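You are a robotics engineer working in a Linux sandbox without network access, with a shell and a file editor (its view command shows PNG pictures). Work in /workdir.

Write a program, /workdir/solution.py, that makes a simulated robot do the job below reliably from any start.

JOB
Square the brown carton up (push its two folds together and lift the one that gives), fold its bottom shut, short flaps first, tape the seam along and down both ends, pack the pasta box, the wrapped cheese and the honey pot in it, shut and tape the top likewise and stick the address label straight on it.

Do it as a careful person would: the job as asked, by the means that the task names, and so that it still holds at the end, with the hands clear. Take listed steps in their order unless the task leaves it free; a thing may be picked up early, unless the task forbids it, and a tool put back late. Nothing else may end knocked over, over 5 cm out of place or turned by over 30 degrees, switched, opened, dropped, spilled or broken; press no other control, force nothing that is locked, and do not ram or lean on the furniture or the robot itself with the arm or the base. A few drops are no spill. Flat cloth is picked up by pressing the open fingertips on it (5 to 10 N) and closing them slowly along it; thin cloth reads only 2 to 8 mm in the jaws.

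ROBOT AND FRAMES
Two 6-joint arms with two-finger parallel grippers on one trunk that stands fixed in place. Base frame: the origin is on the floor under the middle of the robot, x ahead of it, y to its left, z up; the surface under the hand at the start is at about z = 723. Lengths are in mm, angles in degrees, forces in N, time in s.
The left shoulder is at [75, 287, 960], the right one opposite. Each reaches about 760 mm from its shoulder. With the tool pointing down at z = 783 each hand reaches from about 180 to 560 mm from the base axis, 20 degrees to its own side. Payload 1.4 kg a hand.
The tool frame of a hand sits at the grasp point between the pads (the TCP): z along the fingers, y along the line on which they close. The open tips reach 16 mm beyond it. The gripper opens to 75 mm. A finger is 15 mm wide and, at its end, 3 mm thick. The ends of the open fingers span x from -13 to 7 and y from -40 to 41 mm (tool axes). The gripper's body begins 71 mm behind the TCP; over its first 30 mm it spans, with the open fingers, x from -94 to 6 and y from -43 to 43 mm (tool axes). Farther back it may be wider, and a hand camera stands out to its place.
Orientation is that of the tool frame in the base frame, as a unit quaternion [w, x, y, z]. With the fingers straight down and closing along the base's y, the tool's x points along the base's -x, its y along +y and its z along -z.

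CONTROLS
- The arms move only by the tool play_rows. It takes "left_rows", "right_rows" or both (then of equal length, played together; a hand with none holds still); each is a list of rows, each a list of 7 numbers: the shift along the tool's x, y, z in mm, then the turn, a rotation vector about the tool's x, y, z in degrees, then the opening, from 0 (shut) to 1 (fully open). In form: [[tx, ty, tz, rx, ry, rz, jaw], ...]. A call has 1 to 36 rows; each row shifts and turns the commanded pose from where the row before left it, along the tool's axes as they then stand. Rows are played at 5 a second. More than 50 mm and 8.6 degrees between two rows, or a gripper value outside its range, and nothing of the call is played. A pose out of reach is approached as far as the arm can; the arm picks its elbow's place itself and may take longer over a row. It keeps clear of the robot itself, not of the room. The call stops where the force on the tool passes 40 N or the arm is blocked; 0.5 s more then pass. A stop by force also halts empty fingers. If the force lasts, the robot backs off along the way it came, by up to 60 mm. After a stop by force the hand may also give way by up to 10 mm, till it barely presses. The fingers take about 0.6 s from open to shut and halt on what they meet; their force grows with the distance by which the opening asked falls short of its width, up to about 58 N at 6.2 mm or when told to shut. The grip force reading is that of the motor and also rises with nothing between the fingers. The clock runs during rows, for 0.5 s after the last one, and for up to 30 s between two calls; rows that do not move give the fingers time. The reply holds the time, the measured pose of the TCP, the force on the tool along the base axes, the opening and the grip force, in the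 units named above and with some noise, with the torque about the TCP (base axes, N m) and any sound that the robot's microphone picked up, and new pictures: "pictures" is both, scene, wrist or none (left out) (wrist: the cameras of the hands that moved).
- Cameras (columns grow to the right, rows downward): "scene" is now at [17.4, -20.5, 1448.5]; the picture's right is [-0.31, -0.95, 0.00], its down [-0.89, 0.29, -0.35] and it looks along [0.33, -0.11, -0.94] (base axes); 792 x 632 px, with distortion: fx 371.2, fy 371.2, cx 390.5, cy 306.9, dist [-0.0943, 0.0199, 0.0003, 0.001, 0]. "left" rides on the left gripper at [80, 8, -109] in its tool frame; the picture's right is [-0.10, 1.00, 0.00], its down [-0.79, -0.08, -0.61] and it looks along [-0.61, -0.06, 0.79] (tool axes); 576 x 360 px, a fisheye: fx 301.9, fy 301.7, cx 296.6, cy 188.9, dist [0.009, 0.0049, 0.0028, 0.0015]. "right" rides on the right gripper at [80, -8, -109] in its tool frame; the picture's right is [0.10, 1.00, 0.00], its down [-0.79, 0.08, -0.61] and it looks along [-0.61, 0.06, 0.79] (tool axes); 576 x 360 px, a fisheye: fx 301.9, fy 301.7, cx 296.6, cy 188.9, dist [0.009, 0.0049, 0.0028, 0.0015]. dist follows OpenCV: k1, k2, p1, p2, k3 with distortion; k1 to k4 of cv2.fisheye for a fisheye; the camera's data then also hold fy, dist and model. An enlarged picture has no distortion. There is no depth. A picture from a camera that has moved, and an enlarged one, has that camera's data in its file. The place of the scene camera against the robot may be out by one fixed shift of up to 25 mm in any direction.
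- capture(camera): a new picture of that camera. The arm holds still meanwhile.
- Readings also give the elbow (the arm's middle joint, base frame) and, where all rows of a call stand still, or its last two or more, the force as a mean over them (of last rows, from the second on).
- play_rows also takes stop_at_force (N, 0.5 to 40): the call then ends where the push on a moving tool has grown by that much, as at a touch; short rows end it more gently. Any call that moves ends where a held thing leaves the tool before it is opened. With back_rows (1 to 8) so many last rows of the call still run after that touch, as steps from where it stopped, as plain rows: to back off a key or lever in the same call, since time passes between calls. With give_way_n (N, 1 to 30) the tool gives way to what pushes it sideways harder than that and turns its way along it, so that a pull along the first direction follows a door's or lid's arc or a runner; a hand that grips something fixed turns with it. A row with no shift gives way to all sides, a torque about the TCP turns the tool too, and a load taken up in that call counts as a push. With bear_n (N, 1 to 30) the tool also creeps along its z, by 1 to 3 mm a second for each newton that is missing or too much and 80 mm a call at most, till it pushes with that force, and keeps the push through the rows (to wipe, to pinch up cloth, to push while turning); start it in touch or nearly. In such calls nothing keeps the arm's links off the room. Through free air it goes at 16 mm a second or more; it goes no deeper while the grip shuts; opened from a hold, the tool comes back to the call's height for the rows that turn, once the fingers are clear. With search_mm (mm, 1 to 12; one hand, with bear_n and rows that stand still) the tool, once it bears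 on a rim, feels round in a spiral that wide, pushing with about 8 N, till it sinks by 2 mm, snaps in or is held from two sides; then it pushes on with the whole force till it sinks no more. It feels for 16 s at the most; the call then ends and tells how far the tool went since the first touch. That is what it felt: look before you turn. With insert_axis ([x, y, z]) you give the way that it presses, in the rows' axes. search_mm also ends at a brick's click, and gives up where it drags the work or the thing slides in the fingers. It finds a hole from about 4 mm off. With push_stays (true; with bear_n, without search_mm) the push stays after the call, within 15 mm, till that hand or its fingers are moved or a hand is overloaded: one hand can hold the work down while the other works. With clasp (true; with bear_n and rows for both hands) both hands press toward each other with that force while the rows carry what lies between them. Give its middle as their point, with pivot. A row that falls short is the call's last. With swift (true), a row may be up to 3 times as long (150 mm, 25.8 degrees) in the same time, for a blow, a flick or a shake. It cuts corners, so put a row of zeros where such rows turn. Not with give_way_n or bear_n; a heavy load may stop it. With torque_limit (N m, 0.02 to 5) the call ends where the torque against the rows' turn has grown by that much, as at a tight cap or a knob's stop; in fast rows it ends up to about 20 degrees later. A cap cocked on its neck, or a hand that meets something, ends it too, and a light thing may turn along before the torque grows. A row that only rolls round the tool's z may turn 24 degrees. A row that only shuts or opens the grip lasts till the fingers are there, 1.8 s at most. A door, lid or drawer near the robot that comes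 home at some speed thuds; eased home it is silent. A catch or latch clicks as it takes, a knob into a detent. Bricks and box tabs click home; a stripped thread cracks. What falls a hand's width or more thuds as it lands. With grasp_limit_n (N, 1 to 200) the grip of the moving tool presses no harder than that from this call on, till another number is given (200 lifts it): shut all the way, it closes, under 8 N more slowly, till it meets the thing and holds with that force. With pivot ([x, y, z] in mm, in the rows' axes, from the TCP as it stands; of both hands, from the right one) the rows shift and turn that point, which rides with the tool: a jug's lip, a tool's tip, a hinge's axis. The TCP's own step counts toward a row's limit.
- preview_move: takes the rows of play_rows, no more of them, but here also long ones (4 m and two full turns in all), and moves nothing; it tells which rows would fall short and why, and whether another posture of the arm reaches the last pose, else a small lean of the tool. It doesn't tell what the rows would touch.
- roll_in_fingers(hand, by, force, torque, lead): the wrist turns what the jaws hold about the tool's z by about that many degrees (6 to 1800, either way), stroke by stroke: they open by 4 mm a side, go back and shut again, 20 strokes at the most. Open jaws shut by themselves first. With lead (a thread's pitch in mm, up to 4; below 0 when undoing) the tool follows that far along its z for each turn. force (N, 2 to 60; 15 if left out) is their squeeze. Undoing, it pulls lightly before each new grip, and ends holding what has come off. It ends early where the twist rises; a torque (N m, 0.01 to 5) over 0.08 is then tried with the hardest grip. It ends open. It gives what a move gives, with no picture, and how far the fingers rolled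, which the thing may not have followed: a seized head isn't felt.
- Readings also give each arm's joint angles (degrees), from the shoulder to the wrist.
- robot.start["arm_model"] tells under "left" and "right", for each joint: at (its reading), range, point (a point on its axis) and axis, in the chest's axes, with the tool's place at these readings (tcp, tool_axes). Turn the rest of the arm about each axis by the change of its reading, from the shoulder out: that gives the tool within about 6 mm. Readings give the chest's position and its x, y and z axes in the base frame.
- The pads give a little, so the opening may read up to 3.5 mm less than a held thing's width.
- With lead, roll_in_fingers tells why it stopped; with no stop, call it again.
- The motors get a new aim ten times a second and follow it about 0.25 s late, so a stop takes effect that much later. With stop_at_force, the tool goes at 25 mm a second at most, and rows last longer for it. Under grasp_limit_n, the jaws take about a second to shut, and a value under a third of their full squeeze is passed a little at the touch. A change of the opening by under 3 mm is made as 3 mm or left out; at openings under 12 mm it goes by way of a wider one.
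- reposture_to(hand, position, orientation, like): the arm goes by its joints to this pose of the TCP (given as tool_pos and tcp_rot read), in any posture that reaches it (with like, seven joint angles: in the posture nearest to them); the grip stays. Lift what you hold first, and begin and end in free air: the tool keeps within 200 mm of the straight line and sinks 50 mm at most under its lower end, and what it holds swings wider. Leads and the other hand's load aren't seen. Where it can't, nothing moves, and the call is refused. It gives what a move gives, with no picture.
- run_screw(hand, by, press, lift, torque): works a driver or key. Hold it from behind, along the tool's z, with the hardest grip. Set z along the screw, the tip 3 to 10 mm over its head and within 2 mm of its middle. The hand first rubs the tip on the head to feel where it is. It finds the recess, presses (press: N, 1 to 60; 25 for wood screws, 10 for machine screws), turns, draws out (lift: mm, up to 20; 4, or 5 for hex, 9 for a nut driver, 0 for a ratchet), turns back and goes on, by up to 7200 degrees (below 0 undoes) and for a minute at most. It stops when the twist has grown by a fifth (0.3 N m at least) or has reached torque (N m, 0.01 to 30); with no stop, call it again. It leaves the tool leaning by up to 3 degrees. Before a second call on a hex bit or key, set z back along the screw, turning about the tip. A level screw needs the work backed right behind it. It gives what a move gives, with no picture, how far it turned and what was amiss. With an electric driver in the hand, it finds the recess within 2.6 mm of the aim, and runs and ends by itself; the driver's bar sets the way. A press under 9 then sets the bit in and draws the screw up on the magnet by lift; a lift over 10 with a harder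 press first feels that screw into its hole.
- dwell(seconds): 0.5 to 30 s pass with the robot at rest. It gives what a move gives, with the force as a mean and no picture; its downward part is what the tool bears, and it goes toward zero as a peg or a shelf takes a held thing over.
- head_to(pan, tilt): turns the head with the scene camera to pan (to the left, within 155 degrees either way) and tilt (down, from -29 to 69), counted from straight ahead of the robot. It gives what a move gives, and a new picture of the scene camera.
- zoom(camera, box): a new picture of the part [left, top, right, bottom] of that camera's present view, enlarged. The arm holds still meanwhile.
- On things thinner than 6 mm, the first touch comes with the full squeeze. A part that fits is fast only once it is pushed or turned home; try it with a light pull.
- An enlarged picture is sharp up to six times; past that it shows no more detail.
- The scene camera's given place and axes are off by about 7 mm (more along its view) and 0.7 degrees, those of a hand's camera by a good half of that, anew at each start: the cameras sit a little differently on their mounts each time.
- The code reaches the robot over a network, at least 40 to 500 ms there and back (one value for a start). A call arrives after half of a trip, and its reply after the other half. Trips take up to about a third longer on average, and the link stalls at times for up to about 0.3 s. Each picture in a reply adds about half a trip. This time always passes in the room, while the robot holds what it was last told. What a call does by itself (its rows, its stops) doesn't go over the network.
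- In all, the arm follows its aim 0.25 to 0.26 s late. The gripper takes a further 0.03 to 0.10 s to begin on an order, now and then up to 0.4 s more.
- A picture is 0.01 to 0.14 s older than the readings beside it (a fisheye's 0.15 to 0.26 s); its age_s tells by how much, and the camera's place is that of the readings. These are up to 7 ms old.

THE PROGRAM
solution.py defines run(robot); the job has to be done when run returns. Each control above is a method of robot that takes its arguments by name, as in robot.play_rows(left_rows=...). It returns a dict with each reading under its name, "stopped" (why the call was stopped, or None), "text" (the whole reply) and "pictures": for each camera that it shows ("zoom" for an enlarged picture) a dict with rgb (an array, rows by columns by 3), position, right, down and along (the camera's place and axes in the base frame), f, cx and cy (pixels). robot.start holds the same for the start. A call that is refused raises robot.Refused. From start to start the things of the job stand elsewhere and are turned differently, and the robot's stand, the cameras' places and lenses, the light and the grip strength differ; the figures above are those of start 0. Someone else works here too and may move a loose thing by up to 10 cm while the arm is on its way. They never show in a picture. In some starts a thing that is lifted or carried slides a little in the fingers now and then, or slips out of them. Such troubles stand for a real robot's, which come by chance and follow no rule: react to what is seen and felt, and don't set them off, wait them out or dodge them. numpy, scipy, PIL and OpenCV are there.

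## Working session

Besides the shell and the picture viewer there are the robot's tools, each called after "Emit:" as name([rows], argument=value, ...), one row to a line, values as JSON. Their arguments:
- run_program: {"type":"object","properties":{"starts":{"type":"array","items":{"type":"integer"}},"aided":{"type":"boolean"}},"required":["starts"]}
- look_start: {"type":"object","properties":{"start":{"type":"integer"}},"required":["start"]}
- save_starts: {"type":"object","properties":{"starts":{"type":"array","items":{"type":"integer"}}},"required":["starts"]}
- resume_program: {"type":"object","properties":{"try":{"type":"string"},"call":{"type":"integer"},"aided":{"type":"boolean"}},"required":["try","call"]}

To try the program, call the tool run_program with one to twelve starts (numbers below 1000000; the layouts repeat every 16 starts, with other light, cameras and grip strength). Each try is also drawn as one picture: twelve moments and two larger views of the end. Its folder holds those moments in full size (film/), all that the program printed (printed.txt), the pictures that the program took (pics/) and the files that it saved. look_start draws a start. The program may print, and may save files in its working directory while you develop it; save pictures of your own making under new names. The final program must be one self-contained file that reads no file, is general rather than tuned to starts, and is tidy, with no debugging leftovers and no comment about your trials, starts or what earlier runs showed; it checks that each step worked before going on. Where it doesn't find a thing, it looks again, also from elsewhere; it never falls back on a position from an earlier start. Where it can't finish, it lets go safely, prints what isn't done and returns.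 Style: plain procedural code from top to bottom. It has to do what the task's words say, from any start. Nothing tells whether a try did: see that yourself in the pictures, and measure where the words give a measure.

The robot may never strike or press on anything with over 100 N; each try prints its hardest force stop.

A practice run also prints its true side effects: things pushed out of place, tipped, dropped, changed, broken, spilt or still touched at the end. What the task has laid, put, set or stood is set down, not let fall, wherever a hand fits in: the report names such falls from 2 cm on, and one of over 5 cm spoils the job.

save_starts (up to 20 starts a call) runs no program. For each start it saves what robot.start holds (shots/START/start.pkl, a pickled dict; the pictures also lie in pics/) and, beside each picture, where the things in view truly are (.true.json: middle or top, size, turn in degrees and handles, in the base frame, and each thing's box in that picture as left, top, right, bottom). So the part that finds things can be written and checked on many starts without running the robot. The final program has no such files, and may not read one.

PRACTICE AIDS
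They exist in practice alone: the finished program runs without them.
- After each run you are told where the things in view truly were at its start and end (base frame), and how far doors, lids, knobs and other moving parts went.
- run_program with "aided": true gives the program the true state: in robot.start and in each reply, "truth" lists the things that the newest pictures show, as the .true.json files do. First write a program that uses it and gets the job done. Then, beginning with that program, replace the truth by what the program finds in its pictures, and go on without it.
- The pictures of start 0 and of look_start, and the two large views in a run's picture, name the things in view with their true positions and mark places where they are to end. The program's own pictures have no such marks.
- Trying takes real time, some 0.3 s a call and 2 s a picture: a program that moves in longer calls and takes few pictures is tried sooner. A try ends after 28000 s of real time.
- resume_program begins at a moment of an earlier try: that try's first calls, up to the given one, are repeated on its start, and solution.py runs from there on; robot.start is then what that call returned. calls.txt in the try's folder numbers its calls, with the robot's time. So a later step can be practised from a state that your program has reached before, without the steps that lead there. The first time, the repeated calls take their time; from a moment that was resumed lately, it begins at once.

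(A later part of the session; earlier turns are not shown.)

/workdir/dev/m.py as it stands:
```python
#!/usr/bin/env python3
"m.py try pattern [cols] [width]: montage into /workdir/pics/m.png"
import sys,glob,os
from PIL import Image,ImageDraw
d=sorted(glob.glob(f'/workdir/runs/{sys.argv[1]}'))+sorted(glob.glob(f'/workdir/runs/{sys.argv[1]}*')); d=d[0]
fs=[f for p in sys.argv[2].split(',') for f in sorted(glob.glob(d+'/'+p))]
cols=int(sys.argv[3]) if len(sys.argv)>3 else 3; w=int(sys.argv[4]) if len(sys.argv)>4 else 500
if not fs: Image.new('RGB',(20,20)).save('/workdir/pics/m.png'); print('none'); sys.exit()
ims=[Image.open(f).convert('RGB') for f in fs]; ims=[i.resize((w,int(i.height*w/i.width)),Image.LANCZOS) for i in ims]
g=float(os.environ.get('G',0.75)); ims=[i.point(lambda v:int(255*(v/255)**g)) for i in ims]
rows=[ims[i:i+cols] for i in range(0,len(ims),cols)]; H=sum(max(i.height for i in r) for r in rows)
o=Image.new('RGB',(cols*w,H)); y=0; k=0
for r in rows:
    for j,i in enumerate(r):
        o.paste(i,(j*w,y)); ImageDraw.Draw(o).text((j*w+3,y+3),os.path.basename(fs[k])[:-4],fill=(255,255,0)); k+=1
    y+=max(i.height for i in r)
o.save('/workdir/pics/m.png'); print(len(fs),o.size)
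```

```bash
cd /workdir && tail -n 8 runs/104_start38/printed.txt | cut -c1-300; ls runs/104_start38/film; ls runs | tail -20; grep -n -B6 -A8 "lost its hold" runs/102_start12/log.txt runs/102_start27/log.txt runs/104_start32/log.txt | grep -v -E "wall #|roll #" | cut -c1-210 | head -90
```

```text
00_0s.png
01_120s.png
02_371s.png
03_512s.png
04_548s.png
05_581s.png
06_600s.png
07_644s.png
08_664s.png
09_683s.png
10_712s.png
11_719s.png
103_start16
103_start18
103_start19
103_start21
103_start26
103_start28
103_start31
103_start33
104_start32
104_start34
104_start36
104_start38
104_start39
104_start40
104_start42
104_start43
104_start44
104_start45
104_start47
104_start49
runs/102_start12/log.txt-211-  inhand -9.0 0.06 21.3 ('true', ([44.3, -0.9, -4.6]), ([-68.9,  16.6,  63. ]))
runs/102_start12/log.txt-213-  TEXT 578 stopped in row 4 (right hand): the held thing left the tool; the commanded pose is now the measured one
runs/102_start12/log.txt:214:RETRY tape_seam 579 the right hand has lost its hold
runs/102_start12/log.txt-215-  fail #580 | [426.  27. 776.] yaw 14 wall 88 B 90 90 90 90 T 98 90 90 90
runs/102_start12/log.txt:216:Trouble while tape_top: the right hand has lost its hold.
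runs/102_start12/log.txt-217-  carton #587 [428.  26. 776.] yaw 14 sh -1 [92. 92. 90. 90.] 0.67 0.67 c1.00 | [426.  27. 776.] yaw 14 wall 88 B 90 90 90 90 T 98 88 53 53
runs/102_start12/log.txt-218-  tape -6 -5 -9 -10 -25 -26 -25 -24 -18 -13 -11 3 -1 1 1 -0 1 -1 1 4 15 14 11 13
runs/102_start12/log.txt-219-  saw tape gu 3 [ 544. -248.] 0 err [ -39. -523.] 38 0.17 0.28 118
runs/102_start12/log.txt-220-RETRY tape_seam 597 the tape gun is not to be seen
runs/102_start12/log.txt-221-  fail #598 | [426.  27. 776.] yaw 14 wall 88 B 90 90 90 90 T 98 88 53 53
runs/102_start12/log.txt-222-Trouble while tape_top: the tape gun is not to be seen.
runs/102_start12/log.txt-223-  carton #602 [428.  26. 776.] yaw 14 sh -1 [92. 92. 90. 90.] 0.68 0.68 c1.00 | [426.  27. 776.] yaw 14 wall 88 B 90 90 90 90 T 98 88 53 53
runs/102_start12/log.txt-224-  tape -7 -4 -7 -10 -25 -28 -26 -25 -18 -14 -12 2 -1 -0 2 0 -1 -1 0 6 15 14 10 12
--
runs/102_start27/log.txt-266-  tape 38 38 39 38 37 38 39 39 39 38 39 38 2 0 -0 -1 -1 -1 -2 -2 -1 -0 -1 -1
runs/102_start27/log.txt-267-  saw tape gu 1 [ 307. -256.] 3 err [-3. -3.] -1 0.84 0.75 118
runs/102_start27/log.txt-268-  saw tape gu 0 [ 305. -258.] 4 err [-5. -5.] -0 0.74 0.60 76
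runs/102_start27/log.txt-269-     shift [-1.7 -1.6  0. ]
runs/102_start27/log.txt-270-  inhand 2.8 0.34 21.8 ('true', ([ 30.5,   1.9, -21. ]), ([-80.7,  18.9,  46.6]))
runs/102_start27/log.txt-271-  TEXT 717 stopped in row 14 (right hand): the held thing left the tool; the commanded pose is now the measured one
runs/102_start27/log.txt:272:RETRY tape_seam 718 the right hand has lost its hold
runs/102_start27/log.txt-273-  fail #719 | [514.  50. 854.] yaw 14 wall 90 B 103 100 91 91 T -0 -0 1 1
runs/102_start27/log.txt:274:Trouble while tape_bottom: the right hand has lost its hold.
runs/102_start27/log.txt-275-  carton #725 [513.  46. 855.] yaw 14 sh 0 [92. 92. 90. 90.] 0.72 0.72 c1.00 | [514.  50. 854.] yaw 14 wall 90 B 103 100 91 91 T -0 -0 1 1
runs/102_start27/log.txt-276-  tape 38 38 39 38 37 39 39 39 39 39 39 39 1 1 0 -1 -1 -1 -0 -1 -0 -1 -0 -2
runs/102_start27/log.txt-277-  saw tape gu 1 [ 311. -327.] 16 err [-3. -3.] -1 0.82 0.83 118
runs/102_start27/log.txt-278-  saw tape gu 0 [ 309. -327.] 16 err [-5. -3.] -1 0.68 0.64 77
runs/102_start27/log.txt-279-     shift [-1.9  0.   0. ]
runs/102_start27/log.txt-280-  inhand 2.8 0.51 21.8 ('true', ([ 30. ,   2. , -20.4]), ([-81.2,  17.4,  46.7]))
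runs/102_start27/log.txt-281-  inhand 2.5 0.42 21.8 ('true', ([ 32.1,   0.9, -20.8]), ([-80.9,  16.9,  47.4]))
runs/102_start27/log.txt-282-  carton #741 [513.  46. 855.] yaw 14 sh -0 [92. 92. 90. 90.] 0.72 0.72 c1.00 | [514.  50. 854.] yaw 14 wall 90 B 103 100 91 91 T -0 -0 1 1
--
runs/104_start32/log.txt-328-  saw wrapped 0 [248. 153.] 24 err [ 1. -2.] 1 0.68 0.50 82
runs/104_start32/log.txt-329-     shift [-3.7 -0.9  0. ]
runs/104_start32/log.txt-330-  TEXT 755 the left forearm leant on something, up to 28 N
runs/104_start32/log.txt-331-  down [ 1.  0. -1.]
runs/104_start32/log.txt-332-  grip #757 52.4 [-0. -0. -2.] 7.7 | [403. -20. 776.] yaw 10 wall 90 B 99 90 90 90 T 1 -1 -23 -27
runs/104_start32/log.txt-333-  TEXT 758 stopped in row 6 (left hand): the held thing left the tool; the commanded pose is now the measured one
runs/104_start32/log.txt:334:RETRY pack 759 the left hand has lost its hold
runs/104_start32/log.txt-335-  fail #760 | [403. -20. 776.] yaw 10 wall 90 B 99 90 90 90 T 1 -1 -23 -27
runs/104_start32/log.txt:336:Trouble while pack: the left hand has lost its hold.
runs/104_start32/log.txt-337-  carton #766 [408. -22. 776.] yaw 9 sh -0 [ -2.  -1. -22. -31.] 0.78 0.78 c1.00 | [403. -20. 776.] yaw 10 wall 90 B 99 90 90 90 T 1 -1 -23 -27
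runs/104_start32/log.txt-338-  carton #767 [408. -22. 776.] yaw 10 sh -0 [ -2.  -1. -23. -30.] 0.78 0.78 c1.00 | [403. -20. 776.] yaw 10 wall 90 B 99 90 90 90 T 1 -1 -23 -27
runs/104_start32/log.txt-339-  inside wrapped cheese [-14.9 -12.7 -43. ] 0.7 0.44 0.02 82 ('true', ([-121.,  201.,  -36.]), 14, 0)
runs/104_start32/log.txt-340-  saw wrapped 1 [254. 156.] 24 err [ 4. -1.] 0 0.53 0.74 82
runs/104_start32/log.txt-341-  grasp wrapped cheese 24.3 -5 -8 2.8
runs/104_start32/log.txt-342-  saw wrapped 0 [252. 155.] 24 err [ 2. -2.] 0 0.67 0.49 82
runs/104_start32/log.txt-343-     shift [-2.8 -1.7  0. ]
runs/104_start32/log.txt-344-  down [-1. -0. -0.]
--
runs/104_start32/log.txt-404-MARK fold_top 911 t 2291 20:15
runs/104_start32/log.txt-405-  saw tape gu 1 [ 273. -438.] 0 err [ 6. -2.] 1 0.86 0.81 118
runs/104_start32/log.txt-406-  saw tape gu 0 [ 272. -439.] 0 err [ 5. -3.] 1 0.59 0.75 80
runs/104_start32/log.txt-407-     shift [-1.4 -0.2  0. ]
runs/104_start32/log.txt-408-  inhand 1.0 0.57 21.8 ('true', ([ 38.2,   2.3, -25.7]), ([-81.3,  16.4,  47. ]))
runs/104_start32/log.txt-409-  TEXT 924 stopped in row 7 (right hand): the held thing left the tool; the commanded pose is now the measured one
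runs/104_start32/log.txt:410:RETRY tape_seam 925 the right hand has lost its hold
runs/104_start32/log.txt-411-  fail #926 | [403. -20. 776.] yaw 10 wall 90 B 90 90 90 90 T 99 88 53 52
runs/104_start32/log.txt:412:Trouble while tape_top: the right hand has lost its hold.
runs/104_start32/log.txt-413-  carton #932 [407. -21. 776.] yaw 10 sh 0 [87. 96. 54. 50.] 0.76 0.76 c1.00 | [403. -20. 776.] yaw 10 wall 90 B 90 90 90 90 T 99 88 53 52
runs/104_start32/log.txt-414-  saw tape gu 1 [ 281. -459.] 5 err [ 5. -2.] 1 0.85 0.76 118
runs/104_start32/log.txt-415-  saw tape gu 0 [ 280. -460.] 5 err [ 4. -3.] 1 0.60 0.83 76
runs/104_start32/log.txt-416-     shift [-1.1 -0.1  0. ]
runs/104_start32/log.txt-417-  inhand 0.5 0.56 21.8 ('true', ([ 38.1,   1.8, -25.5]), ([-81.2,  17.1,  47. ]))
runs/104_start32/log.txt-418-  inhand 0.5 0.53 21.8 ('true', ([ 37.3,   0.9, -25.2]), ([-80.2,  16.6,  47.5]))
runs/104_start32/log.txt-419-  carton #947 [407. -21. 776.] yaw 10 sh 0 [88. 96. 54. 50.] 0.77 0.77 c1.00 | [403. -20. 776.] yaw 10 wall 90 B 90 90 90 90 T 99 88 53 52
runs/104_start32/log.txt-420-  hold #950 [-2.  2. -9.] [-0. -1. 20.] 46.9 | [403. -20. 776.] yaw 10 wall 90 B 90 90 90 90 T 99 90 90 90
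```

View /workdir/runs/104_start38/film.png

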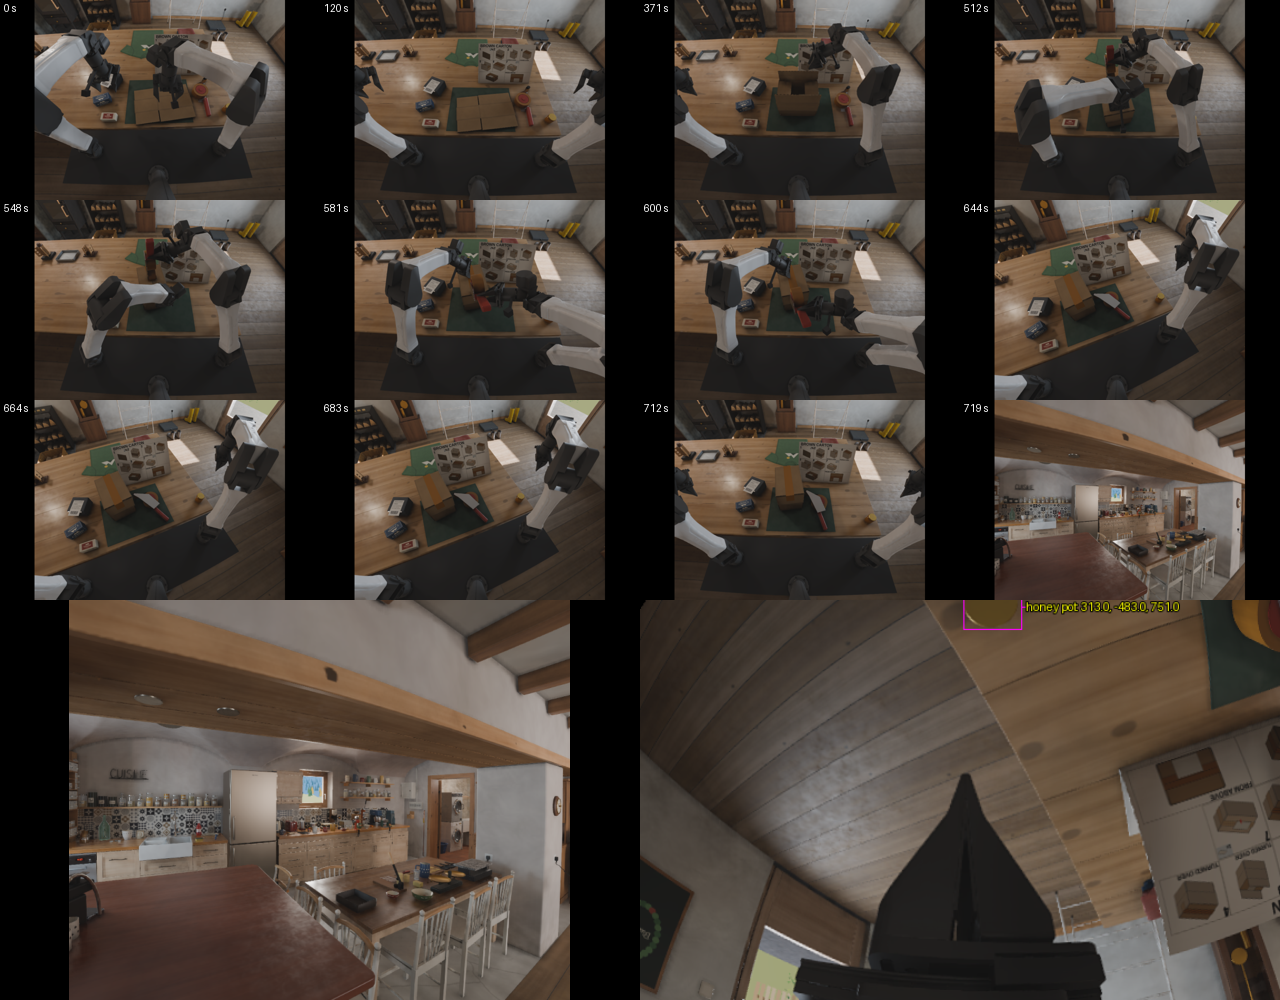

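```bash
cd /workdir && cat src/e_carton.py src/h_turn.py src/i_flaps.py
```

```text
# ---------------------------------------------------------------- the carton

LENGTH, WIDTH, HEIGHT, FLAP, BOARD, TAPE = 244.0, 164.0, 102.0, 80.5, 4.0, 48.0
FAR, NEAR, LEFT, RIGHT = range(4)
SHUT, AJAR = vec(92, 92, 90, 90), vec(92, 92, 52, 52)
ON_SIDE, ON_END = np.column_stack([Y, Z, X]), np.column_stack([-Z, Y, X])


def carton_at(place, axes, upper=(0, 0, 0, 0), lower=(0, 0, 0, 0), shear=0.0):
    """A carton that rests on the mat. Its own x runs along the seam and its z along the tube.

    Flaps are listed as far, near (the short ones), left and right; 0 is upright and 90 shut.
    """
    carton = {"middle": vec(*place[:2], 0), "axes": axes, "shear": shear, "upper": vec(*upper), "lower": vec(*lower)}
    lowest = min(middle[2] - np.abs(own[2]) @ half for middle, own, half in boards(carton).values())
    carton["middle"][2] = MAT_Z - lowest
    return carton


def yaw_of(carton):
    """The heading of the seam; of a lying carton, that of the tube."""
    return heading(carton["axes"][:, 2 if is_lying(carton) else 0])


def is_lying(carton):
    return carton["axes"][2, 2] < 0.7


def is_shut(carton):
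    return carton["upper"].min() > 85


def wall(carton, side):
    """A wall's middle, its inward normal, its direction and its half length."""
    along, across, _ = carton["axes"].T
    slant = sin(carton["shear"]) * along + cos(carton["shear"]) * across
    s = 1 if side in (FAR, LEFT) else -1
    if side in (FAR, NEAR):
        normal = cos(carton["shear"]) * along - sin(carton["shear"]) * across
        return carton["middle"] + s * LENGTH / 2 * along, -s * normal, slant, WIDTH / 2
    return carton["middle"] + s * WIDTH / 2 * slant, -s * across, along, LENGTH / 2


def hinge(carton, side, end=1):
    """The middle of a flap's crease; end is 1 for the upper flaps and -1 for the lower."""
    return wall(carton, side)[0] + end * carton["axes"][:, 2] * (HEIGHT / 2 - (4 if side in (FAR, NEAR) else 0))


def boards(carton):
    """The walls and flaps as solids, under (side, 0) and (side, end)."""
    solids, up = {}, carton["axes"][:, 2]
    for side in range(4):
        middle, inward, along, half = wall(carton, side)
        solids[side, 0] = middle, np.column_stack([up, along, inward]), vec(HEIGHT / 2 - (4 if side in (FAR, NEAR) else 0), half, BOARD / 2)
        for end, angle in ((1, carton["upper"][side]), (-1, carton["lower"][side])):
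            out, face = end * up * cos(angle) + inward * sin(angle), inward * cos(angle) - end * up * sin(angle)
            solids[side, end] = (hinge(carton, side, end) + out * FLAP / 2, np.column_stack([out, along, face]),
                                 vec(FLAP / 2, half - 5, BOARD / 2))
    return solids


# Edge points in a board's own axes, as parts of its half sizes, with the axis that each edge runs along.
FLAP_RIM = [(x, y, 0) for x in np.linspace(-0.7, 0.85, 7) for y in (-1, 1)]
FLAP_EDGES = {count: np.array(FLAP_RIM + [(1, y, 1) for y in np.linspace(-0.93, 0.93, count)]) for count in (15, 22)}
CREASE_EDGES = {count: np.array([(-1, y, 1) for y in np.linspace(-0.93, 0.93, count)]) for count in (15, 22)}
CORNER_EDGES = np.array([(x, y * 1.008, 0) for x in np.linspace(-0.85, 0.85, 9) for y in (-1, 1)])


def board_edges(solid, marks):
    middle, axes, half = solid
    return middle + (marks[:, :2] * half[:2]) @ axes[:, :2].T, axes.T[marks[:, 2].astype(int)]


def shut_edges(carton, end):
    """The outline of a shut top or bottom, and the edges of the tape on the top as far as it is laid."""
    a, b, z = (LENGTH + BOARD) / 2, (WIDTH + BOARD) / 2, end * HEIGHT / 2
    edges = [((-a, s * b, z), (a, s * b, z)) for s in (-1, 1)] + [((s * a, -b, z - 3 * end), (s * a, b, z - 3 * end)) for s in (-1, 1)]
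    if end == 1:
        edges += [((7 - a, s * 28, z + 2), (7 - a, s * 78, z + 2)) for s in (-1, 1)]
        edges += [((WORLD["laid"], s * TAPE / 2, z + 2.5), (a, s * TAPE / 2, z + 2.5)) for s in (-1, 1) if WORLD["laid"] < a]
    axes = np.column_stack([carton["axes"][:, 0], wall(carton, FAR)[2], carton["axes"][:, 2]])
    points, tangents = lines(edges, 10)
    return carton["middle"] + points @ axes.T, tangents @ axes.T


def carton_edges(carton, bent):
    """Edge points, tangents and solids of the carton. Only the creases listed as bent show as edges."""
    solids, shut = boards(carton), [end for end in (-1, 1) if ("shut", end) in bent]
    edges = [shut_edges(carton, end) for end in shut]
    for (side, end), solid in solids.items():
        count = 15 if side in (FAR, NEAR) else 22
        if end and end not in shut:
            edges += [board_edges(solid, FLAP_EDGES[count])] + [board_edges(solid, CREASE_EDGES[count])] * ((side, end) in bent)
        if not end and side in (LEFT, RIGHT):
            edges.append(board_edges(solid, CORNER_EDGES))
    return np.vstack([e[0] for e in edges]), np.vstack([e[1] for e in edges]), list(solids.values())


def bent_creases(carton):
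    ends = {1: carton["upper"], -1: carton["lower"]}
    return ([(side, end) for end in ends for side in range(4) if abs(ends[end][side]) > 25]
            + [("shut", end) for end in ends if ends[end].min() > 85])


def varied(carton, x, y, yaw=0, shear=0, upper=0):
    return carton_at(vec(x, y), turn(Z * yaw) @ carton["axes"], carton["upper"] + upper, carton["lower"], carton["shear"] + shear)


def moved(carton, place, axes):
    """The carton at another place, turned by the given axes."""
    return carton_at(place, axes @ carton["axes"], carton["upper"], carton["lower"], carton["shear"])


def best_flap_angle(picture, maps, carton, side, usual, leeway):
    """The angle at which an upper flap's edges are seen best."""
    marks, scores = FLAP_EDGES[15 if side in (FAR, NEAR) else 22], {}
    for angle in np.arange(usual - 2.5 * leeway, usual + 2.5 * leeway, 2.0):
        upper = carton["upper"].copy()
        upper[side] = angle
        solids = boards({**carton, "upper": upper})
        points, tangents = board_edges(solids[side, 1], marks)
        seen = in_view(picture, points, solids.values())
        clear = pixel_values(picture, maps, direction_of(normals_in(picture, points, tangents)[1]), points)
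        scores[angle] = (clear[seen] - 0.3).sum() - 0.7 * ((angle - usual) / leeway) ** 2
    return max(scores, key=scores.get)


def locate_carton(picture, guess, reach=30, swing=10, shear=0.3, flaps=4):
    """Fits the carton to a picture, from a guess; the other arguments tell how far that may be off."""
    flaps, bent, found = np.broadcast_to(flaps, 4) + 0.1, bent_creases(guess), []
    maps = edge_maps(picture, 2)
    yaws = np.arange(-(swing // 2.5), swing // 2.5 + 1) * 2.5
    for spot in search(picture, lambda *v: carton_edges(varied(guess, *v), bent), guess["middle"], reach, yaws, max(5, reach / 24), count=2):
        values = vec(*spot, 0, 0, 0, 0, 0)
        for spread in (vec(5, 5, 2, shear, *np.minimum(flaps, 8)), vec(2, 2, 1, min(shear, 2), *np.minimum(flaps, 3))):
            result = fit(picture, lambda v: carton_edges(varied(guess, *v[:4], v[4:]), bent), values, spread, 60)
            values = result["values"]
            carton = varied(guess, *values[:4], values[4:])
            for side in np.flatnonzero((flaps > 5) & (spread[0] > 2)):
                carton["upper"][side] = best_flap_angle(picture, maps, carton, side, guess["upper"][side], flaps[side])
                values[4 + side] = carton["upper"][side] - guess["upper"][side]
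        found.append({**carton, "share": result["share"], "count": result["count"]})
    return max(found, key=lambda carton: carton["share"])


# ---------------------------------------------------------------- turning the carton

PINCH = vec(3, 0, 16)


def flap_grip(hand, carton, flap, offset, slant):
    """A pinch on a flap, in the carton's own frame. The fingers come slanting from the hand's side, their roots clear of its edge."""
    middle, own, half = boards(carton)[flap]
    out, along, _ = own.T
    inward = along * np.sign(-SIDE[hand] * along[1])
    axes = frame(inward * sin(slant) - out * cos(slant), np.cross(out, inward))
    place = middle + out * (half[0] - np.clip(86 * cos(slant) - 13, 19, 28)) + inward * offset
    return carton["axes"].T @ (place - carton["middle"]), carton["axes"].T @ axes


def gripping(carton, grip, up=0, jaw=0):
    return way(carton["middle"] + carton["axes"] @ grip[0] + Z * up, carton["axes"] @ grip[1], jaw, PINCH)


def drawn_back(point, distance, up=0, **changes):
    return shifted(point, Z * up - point["axes"][:, 2] * distance, **changes)


def camera_room(hand, carton, point):
    """How far the hand's camera stays from the carton."""
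    camera = carried(hand_balls(hand, 0)[:3], point["place"] - point["axes"] @ point["at"], point["axes"])
    return gap_to_solids(camera, boards(carton).values())


def tumble_ways(carton, flap, place, yaw, hand, offset, slant, dip):
    """Way points for standing a lying carton on its far end: to reach its flap, to pinch it, to carry it and to leave it."""
    grip, middle = flap_grip(hand, carton, flap, offset, slant), carton["middle"]
    old_yaw = heading(boards(carton)[flap][1][:, 0]) + 180
    ahead, across = turn(Z * old_yaw)[:, :2].T
    edge = vec(*middle[:2], MAT_Z) + ahead * max(ahead @ (m - middle) + np.abs(ahead @ a) @ half for m, a, half in boards(carton).values())

    def tilted(angle):
        return moved(carton, edge + turn(across * angle) @ (middle - edge), turn(across * angle))

    dipped = gripping(tilted(dip), grip)["axes"]
    pinch = [{**gripping(tilted(dip * part), grip, jaw=jaw), "axes": dipped} for part, jaw in ((0, 50), (0.5, 20), (0.7, 0))]
    poses = [moved(carton, tilted(dip)["middle"] + (place - tilted(dip)["middle"]) * min(1, 1.3 * t),
                   turn(Z * wrapped(yaw - old_yaw) * t) @ turn(across * (dip + (90 - dip) * t))) for t in np.linspace(0, 1, 6)]
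    carry, end = [gripping(pose, grip, 30) for pose in poses], gripping(poses[-1], grip)
    leave = [{**end, "jaw": 30}, drawn_back(end, 25, 40, jaw=30), drawn_back(end, 60, 45, jaw=30)]
    return [drawn_back(pinch[0], 75), pinch[0]], pinch[1:], carry + [end], leave


def plan_tumble(carton, flap, place, yaw):
    """The hand and the way points that suit a tumble best; nothing if the flap is out of reach."""
    def worth(choice):
        ways = sum(tumble_ways(carton, flap, place, yaw, *choice), [])
        held = gripping(carton, flap_grip(choice[0], carton, flap, *choice[1:3]))
        return min(ease(choice[0], ways, surroundings()), camera_room(choice[0], carton, held))

    edge, leans = boards(carton)[flap][2][1] - 117, ((60, 15), (60, 25), (65, 15), (65, 25), (60, 35), (65, 35), (70, 25), (70, 35))
    choice, value = choose([(hand, offset - edge, slant, dip) for slant, dip in leans for offset in (-10, -35, -60) for hand in SIDE], worth, 3.5)
    #D print('  tumble', choice, round(value))
    return (choice[0], *tumble_ways(carton, flap, place, yaw, *choice)) if value >= 0 else None


def tumble(hand, reach, pinch, carry, leave):
    """Takes the lying carton by the flap at its upper near edge and stands it on its far end."""
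    travel(hand, reach[0])
    if has_moved(WORLD["carton"]):
        return
    settle(hand, within=2)
    move({hand: reach[1:]}, mm=12)
    move({hand: pinch}, mm=6, deg=3, grasp_limit_n=30, rest=0.6)
    #D tell('pinch', read_gap(hand), off(hand)); shot('pinch', where(hand), 130)
    if not 0.8 < read_gap(hand) < 9:
        return move({hand: pinch[::-1] + reach[::-1]}, mm=8)
    move({hand: carry[:-1]}, mm=15, deg=4, rest=0.6)
    settle(hand, within=3)
    #D tell('carried', read_gap(hand), off(hand))
    move({hand: carry[-1:]}, mm=5, rest=0.4)
    move({hand: leave[:1]}, rest=0.6)
    move({hand: leave[1:]}, mm=15)


def stand_on_far_end(place, yaw):
    """Stands the lying carton up, with its seam at the heading if that can be done in one go."""
    carton = WORLD["carton"]
    side = max(range(4), key=lambda side: wall(carton, side)[0][2])
    across = 90 * (side in (LEFT, RIGHT))
    yaw = yaw if abs(yaw - across) < 30 else across
    plan = plan_tumble(carton, (side, -1), place, yaw - across)
    if plan:
        tumble(*plan)
        look_at_carton(flipped(carton, place, yaw), shear=4, or_else=[carton], anyhow=True)
    elif across and abs(yaw_of(carton)) < 35:
        lean_tube(carry_tube(take_tube(carton)), 96)
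    else:
        raise Trouble("the carton's flap is out of reach")


def true_up():
    """Twists the standing carton square by its short flaps."""
    def holding(hand, pitch, shear, up, jaw):
        middle, own, half = boards(carton)[FAR if hand == "left" else NEAR, 1]
        return way(middle + own[:, 0] * (half[0] - 28) + Z * up, pointing(hand, pitch, yaw=yaw_of(carton) - 90 - shear), jaw, PINCH)

    def move_both(*steps, **options):
        move({hand: [holding(hand, pitch, *step) for step in steps] for hand in SIDE}, **options)

    beyond = 0
    for _ in range(4):
        carton = WORLD["carton"]
        shear = carton["shear"]
        if abs(shear) < 2.5 or carton["upper"].max() > 25:
            return
        beyond -= 0.5 * shear
        pitch = choose((14, 20, 26, 32), lambda pitch: min(ease(hand, [holding(hand, pitch, shear, 55, 40)]) for hand in SIDE), 4)[0]
        for hand in SIDE:
            travel(hand, holding(hand, pitch, shear, 55, 40), rest=0)
        if not has_moved(carton):
            settle(*SIDE, within=2)
            move_both((shear, 0, 40), mm=12, rest=0.4)
            move_both((shear, 0, 0), grasp_limit_n=30, rest=0.8)
            move_both((shear, 7, 0), (beyond, 7, 0), mm=4, deg=2, rest=3)
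            #D tell('twist', beyond, read_gap('left'), read_gap('right'), off('left'), off('right'))
            move_both((0, 7, 0), (0, 0, 0), mm=4, deg=2, rest=0.4)
            move_both((0, 0, 30), rest=0.6)
            move_both((0, 55, 30), mm=14)
        look_at_carton({**carton, "shear": shear / 2}, shear=4)


def swing_round(place, yaw):
    """Lifts the standing carton by a long flap and sets it down at a place, with its seam at a heading."""
    carton = WORLD["carton"]
    poses = [moved(carton, carton["middle"] + (place - carton["middle"]) * t, turn(Z * 1.04 * (yaw - yaw_of(carton)) * t)) for t in np.linspace(0, 1, 6)]

    def ways(offset, slant):
        grip = flap_grip("right", carton, (RIGHT, 1), offset, slant)
        first, last = gripping(carton, grip, jaw=40), gripping(poses[-1], grip, jaw=30)
        return [drawn_back(first, 50, 35), first], [gripping(pose, grip, 20) for pose in poses], [last, drawn_back(last, 50, 45)]

    choice, value = choose([(offset, slant) for slant in (60, 50, 40) for offset in (-10, -35)], lambda c: ease("right", sum(ways(*c), [])))
    #D print('  swing', choice, round(value))
    reach, carry, leave = ways(*choice)
    travel("right", reach[0])
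    if not has_moved(carton):
        settle("right", within=2)
        move({"right": reach[1:]}, mm=14)
        move({"right": [aim("right", jaw=0)]}, grasp_limit_n=30, rest=0.6)
        #D tell('pinch', read_gap('right'), off('right'))
        if 0.8 < read_gap("right") < 9:
            move({"right": carry}, mm=15, deg=4, rest=0.6)
            settle("right", within=2)
            move({"right": [{**leave[0], "jaw": 0}]}, mm=5, rest=0.4)
            WORLD["carton"] = poses[-1]
        move({"right": [aim("right", jaw=30)]}, rest=0.6)
        move({"right": [drawn_back(aim("right"), 50, 45)]}, mm=15)
    look_at_carton(or_else=[carton], anyhow=True)


# ---------------------------------------------------------------- folding flaps

def flap_way(carton, side, angle, radius, axes, newtons=0, along=0, sense=1):
    """The shut fingers on an upper flap that stands at an angle, at a radius from its crease.

    With a sense of 1 they push it shut, from outside; with -1 they push it open.
    """
    _, inward, direction, _ = wall(carton, side)
    out, face = Z * cos(angle) + inward * sin(angle), sense * (inward * cos(angle) - Z * sin(angle))
    corner = TIP + vec(8, 3, 0) * np.tanh(4 * face @ axes)
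    return way(hinge(carton, side) + direction * along + out * radius - face * BOARD / 2, axes, 0, corner, face * newtons)


def note_flap(side, angle):
    upper = WORLD["carton"]["upper"].copy()
    upper[side] = angle
    WORLD["carton"] = {**WORLD["carton"], "upper": upper}


def reach_flaps(sides, finger):
    """Brings each hand behind its flap; tells whether the carton is still there. finger(hand, side, angle) gives the way points."""
    starts = {hand: finger(hand, side, min(WORLD["carton"]["upper"][side] - 22, 20)) for hand, side in sides.items()}
    for hand, start in starts.items():
        travel(hand, shifted(start, 45 * Z + 20 * SIDE[hand] * Y, axes=turn(-12 * SIDE[hand] * X) @ start["axes"]), rest=0)
    if has_moved(WORLD["carton"]):
        return False
    move({hand: [start] for hand, start in starts.items()}, rest=0.6)
    settle(*sides, within=2.5)
    return True


def angle_at_finger(hand, side):
    arm = where(hand, aim(hand)["at"]) - hinge(WORLD["carton"], side)
    return wrapped(heading((arm[2], arm @ wall(WORLD["carton"], side)[1])) - 90) + 90


def fold_flaps(sides, finger, last):
    """Folds flaps stage by stage, and no farther if one sticks; gives the angle that they have come to."""
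    angles = np.arange(last, min(WORLD["carton"]["upper"][side] for side in sides.values()) - 20, -8)[::-1]
    for stage in np.array_split(angles, len(angles) // 4 + 1):
        move({hand: [finger(hand, side, angle) for angle in stage] for hand, side in sides.items()}, mm=12, rest=0.2)
        #D print('    fold', stage[-1], *[(off(hand), round(angle_at_finger(hand, side))) for hand, side in sides.items()])
        if min(angle_at_finger(hand, side) for hand, side in sides.items()) < stage[-1] - 24:
            break
    for side in sides.values():
        note_flap(side, stage[-1])
    #D tell('fold', sides, last)
    return stage[-1]


def leave_flaps(sides, finger):
    back = {hand: [shifted(finger(hand, side, angle), push=0 * Z) for angle in np.linspace(WORLD["carton"]["upper"][side], 40, 7)]
            for hand, side in sides.items()}
    move({hand: points + [shifted(points[-1], 45 * Z + 25 * SIDE[hand] * Y)] for hand, points in back.items()}, mm=15)


def crease(sides, finger, last, seconds):
    """Folds flaps, one for each hand, and holds them till their creases have set."""
    if reach_flaps(sides, finger):
        if fold_flaps(sides, finger, last) == last:
            wait(seconds)
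        leave_flaps(sides, finger)


def fold_short_flaps():
    """Folds the short flaps far in, so that they spring back no farther than level."""
    def finger(hand, side, angle):
        axes = pointing(hand, 12, np.interp(angle, (10, 80, 115, 155), (5, 30, 30, 15)), -90, yaw_of(WORLD["carton"]) - 90)
        radius = np.interp(angle, (-20, 20, 70, 115, 150), (62, 58, 70, 61, 54))
        return flap_way(WORLD["carton"], side, angle, radius, axes, np.interp(angle, (-10, 40), (0, 4)))

    for _ in range(3):
        crease({"left": FAR, "right": NEAR}, finger, 160, 22)
        carton = look_at_carton({**WORLD["carton"], "upper": vec(90, 90, 0, 0)}, flaps=(35, 35, 5, 5))
        if carton["upper"][:2].min() > 82:
            return
    raise Trouble("the short flaps do not stay down")


def long_finger(hand, side, angle):
    axes = pointing(hand, 16 - 6 * SIDE[hand], np.interp(angle, (10, 75), (35, 45)), -20, yaw_of(WORLD["carton"]))
    return flap_way(WORLD["carton"], side, angle, np.interp(angle, (-20, 60), (66, 62)), axes, np.interp(angle, (0, 60), (0, 4)))


def fold_long_flaps():
    for _ in range(3):
        crease({"left": LEFT, "right": RIGHT}, long_finger, 90, 18)
        carton = look_at_carton({**WORLD["carton"], "upper": AJAR}, flaps=(3, 3, 22, 22))
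        if carton["upper"][2:].min() > 42:
            return
    raise Trouble("the long flaps do not fold")


def fold_bottom():
    if WORLD["carton"]["upper"][:2].min() < 82:
        stand_up()
        true_up()
        fold_short_flaps()
    if WORLD["carton"]["upper"][2:].max() < 25:
        set_upright(*taping_spot())
    fold_long_flaps()
```

```bash
cd /workdir && grep -n "" runs/104_start32/log.txt | sed -n '/MARK square_up/,/MARK fold_bottom/p' | cut -c1-200 | awk 'NR<62 || NR>135'
```

```text
29:MARK square_up 113 t 264 19:36
30:  tumble ('left', (-10.0), 60, 35) 6
31:  still 0.81 163 [ 0.  -0.2 -0. ]
32:  pinch #120 3.1 [ 5. -1.  7.] | [489. -82. 844.] yaw 78 wall 89 B -0 0 0 -6 T 0 1 1 0
33:  carried #124 3.1 [ 1.  0. -1.] | [459. -47. 851.] yaw 89 wall 88 B -0 0 0 -2 T 0 1 1 0
34:  carton #129 [419. -37. 855.] yaw 89 sh 1 [-1. -1.  0. -2.] 0.78 0.78 c1.00 | [453. -49. 835.] yaw 89 wall 88 B 0 0 0 -1 T 0 1 1 0
35:MARK stand_up 130 t 313 19:37
36:  still 0.75 172 [-0.3 -0.   0. ]
37:    fold 8.0 (([2., 0., 0.]), 6) (([ 1., -2.,  0.]), 4)
38:    fold 40.0 (([-0., 10., -4.]), 33) (([-2., -7., -4.]), 35)
39:    fold 72.0 (([ -2.,  19., -11.]), 75) (([ -2., -17.,  -8.]), 72)
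40:    fold 104.0 (([-2.,  6., -6.]), 109) (([-1., -7., -3.]), 107)
41:    fold 136.0 (([-2.,  1., -4.]), 137) (([-0., -3., -3.]), 138)
42:    fold 160.0 (([-4., -0., -3.]), 159) (([ 1., -1., -1.]), 159)
43:  fold #142 {'left': 0, 'right': 1} 160 | [414. -34. 854.] yaw 89 wall 88 B 157 158 0 -1 T 0 1 1 1
44:  carton #147 [419. -37. 855.] yaw 89 sh 2 [90. 11. -2. -3.] 0.72 0.72 c1.00 | [414. -34. 854.] yaw 89 wall 88 B 98 99 0 -1 T 0 1 1 0
45:  still 0.69 157 [ 0.6 -0.1  0. ]
46:    fold 16.0 (([-3.,  4., -0.]), 11) (([ 2.,  4., -2.]), 18)
47:    fold 48.0 (([-6.,  4., -6.]), 48) (([ 1.,  5., -5.]), 53)
48:    fold 80.0 (([-10.,  15., -13.]), 89) (([-6., -5., -8.]), 85)
49:    fold 112.0 (([-11.,  18.,  -9.]), 127) (([-4., -8., -8.]), 120)
50:    fold 136.0 (([-7., 14., -6.]), 149) (([-2., -6., -5.]), 142)
51:    fold 160.0 (([-7., 11., -2.]), 169) (([ 1., -4., -3.]), 163)
52:  fold #160 {'left': 0, 'right': 1} 160 | [414. -34. 854.] yaw 89 wall 88 B 167 162 0 -1 T 0 1 1 0
53:  carton #165 [419. -37. 855.] yaw 89 sh 2 [94. 11. -2. -3.] 0.75 0.75 c1.00 | [414. -34. 854.] yaw 89 wall 88 B 102 100 0 -1 T 0 1 1 0
54:  still 0.71 155 [ 0.4 -0.   0. ]
55:    fold 16.0 (([0., 5., 2.]), 9) (([3., 4., 2.]), 17)
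56:    fold 48.0 (([-2.,  4., -4.]), 47) (([ 1.,  5., -3.]), 51)
57:    fold 80.0 (([ -7.,  15., -12.]), 88) (([-4., -5., -8.]), 84)
58:    fold 112.0 (([-8., 19., -9.]), 127) (([-5., -7., -6.]), 118)
59:    fold 136.0 (([-4., 15., -5.]), 150) (([-2., -5., -2.]), 140)
60:    fold 160.0 (([-2., 11.,  0.]), 169) (([ 1., -4.,  0.]), 162)
61:  fold #178 {'left': 0, 'right': 1} 160 | [414. -34. 854.] yaw 89 wall 88 B 166 161 0 -1 T 0 1 1 0
62:  carton #183 [419. -36. 855.] yaw 89 sh 2 [95. 10. -2. -2.] 0.72 0.72 c1.00 | [414. -34. 854.] yaw 89 wall 88 B 103 102 0 -1 T 0 1 1 1
63:RETRY fold_bottom 183 the short flaps do not stay down
64:  fail #184 | [414. -34. 854.] yaw 89 wall 88 B 103 102 0 -1 T 0 1 1 1
65:Trouble while fold_bottom: the short flaps do not stay down.
66:  carton #188 [419. -36. 855.] yaw 89 sh 2 [95. 10. -2. -3.] 0.74 0.74 c1.00 | [414. -34. 854.] yaw 89 wall 88 B 103 102 0 -1 T 0 1 1 1
67:  still 0.71 155 [ 0.5 -0.   0. ]
68:    fold 16.0 (([-1.,  4.,  2.]), 10) (([3., 6., 0.]), 20)
69:    fold 48.0 (([-5.,  5., -6.]), 47) (([-1.,  7., -5.]), 53)
70:    fold 80.0 (([-10.,  17., -10.]), 86) (([-4., -5., -8.]), 84)
71:    fold 112.0 (([-9., 18., -8.]), 126) (([-7., -8., -6.]), 119)
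72:    fold 136.0 (([-7., 16., -4.]), 149) (([-2., -5., -5.]), 141)
73:    fold 160.0 (([-6., 11.,  0.]), 169) (([-1., -4., -2.]), 163)
74:  fold #201 {'left': 0, 'right': 1} 160 | [414. -34. 854.] yaw 89 wall 88 B 166 162 0 -1 T 0 1 1 1
75:  carton #206 [418. -35. 855.] yaw 88 sh 2 [96. 10. -2. -3.] 0.74 0.74 c1.00 | [414. -34. 854.] yaw 89 wall 88 B 105 105 0 -1 T 0 1 1 1
76:  still 0.71 155 [0.1 0.2 0. ]
77:    fold 16.0 (([-0.,  5.,  2.]), 9) (([2., 3., 2.]), 17)
78:    fold 48.0 (([-3.,  5., -3.]), 45) (([-2.,  3., -1.]), 49)
79:    fold 80.0 (([ -7.,  16., -11.]), 86) (([-7., -5., -7.]), 84)
80:    fold 112.0 (([-6., 19., -6.]), 125) (([-8., -9., -3.]), 117)
81:    fold 136.0 (([-4., 16., -3.]), 149) (([-2., -7., -1.]), 140)
82:    fold 160.0 (([-3., 11., -0.]), 169) (([-4., -5., -1.]), 164)
83:  fold #219 {'left': 0, 'right': 1} 160 | [414. -34. 854.] yaw 89 wall 88 B 167 163 0 -1 T 0 1 1 1
84:  carton #224 [419. -35. 855.] yaw 89 sh 2 [110.  10.  -2.  -2.] 0.73 0.73 c1.00 | [414. -32. 854.] yaw 89 wall 87 B 112 112 0 -1 T 0 1 1 1
85:  still 0.71 154 [-0.1  0.1  0. ]
86:    fold 16.0 (([-2.,  6.,  5.]), 8) (([1., 6., 1.]), 19)
87:    fold 48.0 (([-4.,  6., -3.]), 45) (([-2.,  7., -3.]), 52)
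88:    fold 80.0 (([-7., 16., -9.]), 85) (([-7., -3., -8.]), 85)
89:    fold 112.0 (([-8., 19., -9.]), 127) (([-10.,  -7.,  -7.]), 119)
164:    fold 112.0 (([-8., 19., -9.]), 128) (([-9., -6., -9.]), 120)
165:    fold 136.0 (([-5., 15., -6.]), 150) (([-5., -5., -6.]), 142)
166:    fold 160.0 (([-3., 11., -1.]), 170) (([-2., -3., -3.]), 162)
167:  fold #380 {'left': 0, 'right': 1} 160 | [413. -28. 855.] yaw 87 wall 87 B 167 162 0 -1 T 0 1 0 1
168:  carton #385 [418. -30. 855.] yaw 87 sh 2 [109.   8.  -1.  -3.] 0.70 0.70 c1.00 | [412. -28. 854.] yaw 87 wall 87 B 112 113 0 -1 T 0 1 0 1
169:  still 0.69 156 [ 0.1 -0.2  0. ]
170:    fold 16.0 (([3., 3., 2.]), 11) (([ 4.,  6., -1.]), 20)
171:    fold 48.0 (([-3.,  4., -6.]), 48) (([ 1.,  6., -5.]), 53)
172:    fold 80.0 (([ -6.,  14., -10.]), 86) (([ -6.,  -5., -10.]), 87)
173:    fold 112.0 (([-7., 18., -9.]), 126) (([-8., -7., -7.]), 120)
174:    fold 136.0 (([-4., 14., -5.]), 148) (([-6., -6., -4.]), 141)
175:    fold 160.0 (([-3., 10., -2.]), 168) (([-3., -4., -3.]), 163)
176:  fold #398 {'left': 0, 'right': 1} 160 | [412. -28. 854.] yaw 87 wall 87 B 166 162 0 -1 T 0 1 0 1
177:  carton #403 [418. -30. 855.] yaw 87 sh 2 [100.   8.  -2.  -2.] 0.71 0.71 c1.00 | [412. -28. 854.] yaw 87 wall 87 B 109 110 0 -1 T 0 1 0 1
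178:  still 0.69 156 [0.  0.2 0. ]
179:    fold 16.0 (([-0.,  5.,  1.]), 9) (([3., 3., 4.]), 16)
180:    fold 48.0 (([-2.,  5., -4.]), 46) (([ 1.,  5., -1.]), 50)
181:    fold 80.0 (([ -5.,  16., -10.]), 86) (([-5., -5., -6.]), 83)
182:    fold 112.0 (([ -7.,  19., -10.]), 128) (([ -7., -10.,  -3.]), 117)
183:    fold 136.0 (([-3., 16., -4.]), 149) (([-3., -7.,  0.]), 140)
184:    fold 160.0 (([-2., 10., -1.]), 168) (([-1., -4.,  1.]), 161)
185:  fold #417 {'left': 0, 'right': 1} 160 | [412. -28. 854.] yaw 87 wall 88 B 166 160 0 -1 T 0 1 0 1
186:  carton #422 [418. -30. 855.] yaw 87 sh 2 [ 98. 100.  -2.  -2.] 0.75 0.75 c1.00 | [412. -28. 854.] yaw 87 wall 88 B 106 106 0 -1 T 0 1 0 1
187:  swing (-10, 60) 15
188:  still 0.74 171 [ 0.4 -0.   0. ]
189:  pinch #427 3.1 [2. 1. 2.] | [414. -28. 855.] yaw 87 wall 88 B 105 105 0 -3 T 0 1 0 1
190:  carton #434 [395. -34. 855.] yaw 8 sh -1 [103.  99.  -1.  -3.] 0.71 0.71 c1.00 | [389. -32. 854.] yaw 7 wall 91 B 102 101 0 -1 T 0 1 1 1
191:  still 0.72 202 [0.2 0.  0. ]
192:    fold 2.0 (([ 2., -0., -0.]), 1) (([-2.,  0., -2.]), 1)
193:    fold 34.0 (([-4., 11., -8.]), 26) (([  0., -11.,  -7.]), 26)
194:    fold 66.0 (([ -7.,  11., -11.]), 70) (([ -0., -10., -10.]), 70)
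195:    fold 90.0 (([-5.,  5., -6.]), 94) (([ 0., -4., -4.]), 92)
196:  fold #444 {'left': 2, 'right': 3} 90 | [390. -40. 854.] yaw 8 wall 90 B 102 101 91 91 T 0 1 -5 7
197:  carton #449 [395. -35. 855.] yaw 8 sh 1 [92. 90. 55. 52.] 0.79 0.79 c1.00 | [391. -34. 854.] yaw 8 wall 90 B 102 101 54 54 T 0 1 -0 2
198:MARK fold_bottom 450 t 1416 19:55
```

```bash
cd /workdir && python3 dev/m.py 104_start32 "s1[246]*_carton.jpg" 3 600; cat dev/n53.py; cat dev/n20.py | head -50; grep -n "def seen_carton" -A16 dev/z_dev.py
```

```text
6 (1800, 956)
exec(open('/workdir/dev/n20.py').read().split("if __name__")[0])
def park(*a): pass
def scene_picture(*a): return d['picture']
for f,how in (('103_start33/d127',0),('103_start33/d107',1),('103_start18/d093',1),('103_start18/d147',1),('103_start31/d181',1),('103_start28/d114',0),('103_start16/d112',0)):
    d=load(f'/workdir/runs/{f}_carton.pkl'); M=pickle.load(open('/workdir/runs/%s/mark_survey.pkl'%f.split('/')[0],'rb')); WORLD.update({k:v for k,v in M['WORLD'].items() if k!='view'})
    WORLD['carton']=g=d['guess']; t0=time.time(); hold=hold_at(base_of(g),yaw_of(g))
    look_again() if how else look_at_carton(g, shear=8, flaps=3, or_else=[lying_tube(hold, now) for now in (50, 62, 74)])
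    c=WORLD['carton']; print(f,c['middle'],'%.1f %.1f %.2f'%(yaw_of(c),c['shear']+90,c['share']),tc(d)[0],d['truth']['left wall']['now'],'%.0fs'%(time.time()-t0))
    if how:
        A=turn(Z*yaw_of(c)); fl=locate(d['picture'],'flat carton',base_of(c)-80*A[:,1],12,yaw_of(c)+np.arange(-6,7,3),4,MAT_Z); print('    flat',fl['place'],fl['yaw'],'%.2f'%fl['share'])
exec(open('/workdir/dev/new.py').read())
def load(f):
    d=pickle.load(open(f,'rb')); run=os.path.dirname(f)
    # the zoom that belongs to it: same focal length and centre
    for z in sorted(glob.glob(run+'/pics/*zoom.png')):
        c=json.load(open(z[:-4]+'.json'))
        if abs(c['f']-d['picture']['focal'][0])<1e-3 and abs(c['cx']-d['picture']['centre'][0])<1e-3 and abs(c['cy']-d['picture']['centre'][1])<1e-3: last=z
    parked(); p=picture_from(raw(last)); d['picture']={**p,**d['picture']}; return d
def tc(d):
    TR=d['truth']; P=[vec(*TR[f'{k} {e} flap']['pivot']) for k in('front','back') for e in('bottom','top')]
    return np.mean(P,0),wrapped(heading(vec(*TR['front bottom flap']['axis'])),180)
def met(pic,e,size=700):
    pts,tan,sol=e; seen=in_view(pic,pts,sol); px,nm=normals_in(pic,pts[seen],tan[seen]); o,cl=edge_peaks(pic,px,nm,4,3); w=(cl*np.exp(-.5*(o/1.3)**2)).max(1)
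    lo,hi=px.min(0)-20,px.max(0)+20; c=(lo+hi)/2; s=size/(hi-lo).max()
    im=cv2.warpAffine(rgb_of(pic),np.array([[s,0,size/2-s*c[0]],[0,s,size/2-s*c[1]]]),(size,size),flags=cv2.INTER_CUBIC)
    for (u,v),x in zip((px-c)*s+size/2,w): cv2.circle(im,(int(u*8),int(v*8)),14,(int(255*(1-x)),int(255*x),0),-1,cv2.LINE_AA,3)
    return im
if __name__=='__main__':
    ims=[]
    for f in sys.argv[1:]:
        d=load('/workdir/runs/'+f); c=d['found']; print(f,c['middle'],yaw_of(c),c['share'],tc(d))
        ims.append(met(d['picture'],carton_edges(c,bent_creases(c))))
    sheet(ims,2)
72:def seen_carton(picture,guess,c,near,far,shear,flaps):
73-    e=carton_edges(c,bent_creases(c)); save('carton',picture,e[0],e[2]); stash('carton',picture=picture,guess=guess,found=c,shear=shear,flaps=flaps)
74-    print('  carton #%d'%NCALL[0],c['middle'].round(),'yaw %.0f sh %.0f'%(yaw_of(c),c['shear']),c['upper'].round(),'%.2f %.2f c%.2f'%(near['share'],far['share'],credit(picture,{**c,'share':1})),'|',true_carton(),angles())
75-def true_grasp():
76-    if 'red tape gun' not in TRUTH: return ''
77-    refresh(); e=TRUTH['red tape gun']; p,R=pose_of('right'); a,b=vec(*e['handles'][0]),vec(*e['centre'])
78-    return 'true',R.T@(a-p),R.T@(b-a)
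79-def in_carton(name):
80-    try:
81-        P=[T(f'{k} {e} flap','pivot') for k in('front','back') for e in('bottom','top')]; yaw=wrapped(heading(T('front bottom flap','axis')),180); e=TRUTH[name]
82-        return 'true',((vec(*e['centre'])-np.mean(P,0))@turn(Z*yaw)).round(),round(wrapped(e['yaw']-yaw,180)),e.get('tilt')
83-    except KeyError: return '?'
84-
85-def roller(tag,*a):
86-    c=WORLD['carton']; t='?'
87-    if TRUTH:
88-        refresh(); e=TRUTH['red tape gun']; H=vec(*e['handles'][0]); d=unit(vec(*e['centre'])-H); G=pose_of('right')[1]@ARM['right']['load']['pose'][1]
```

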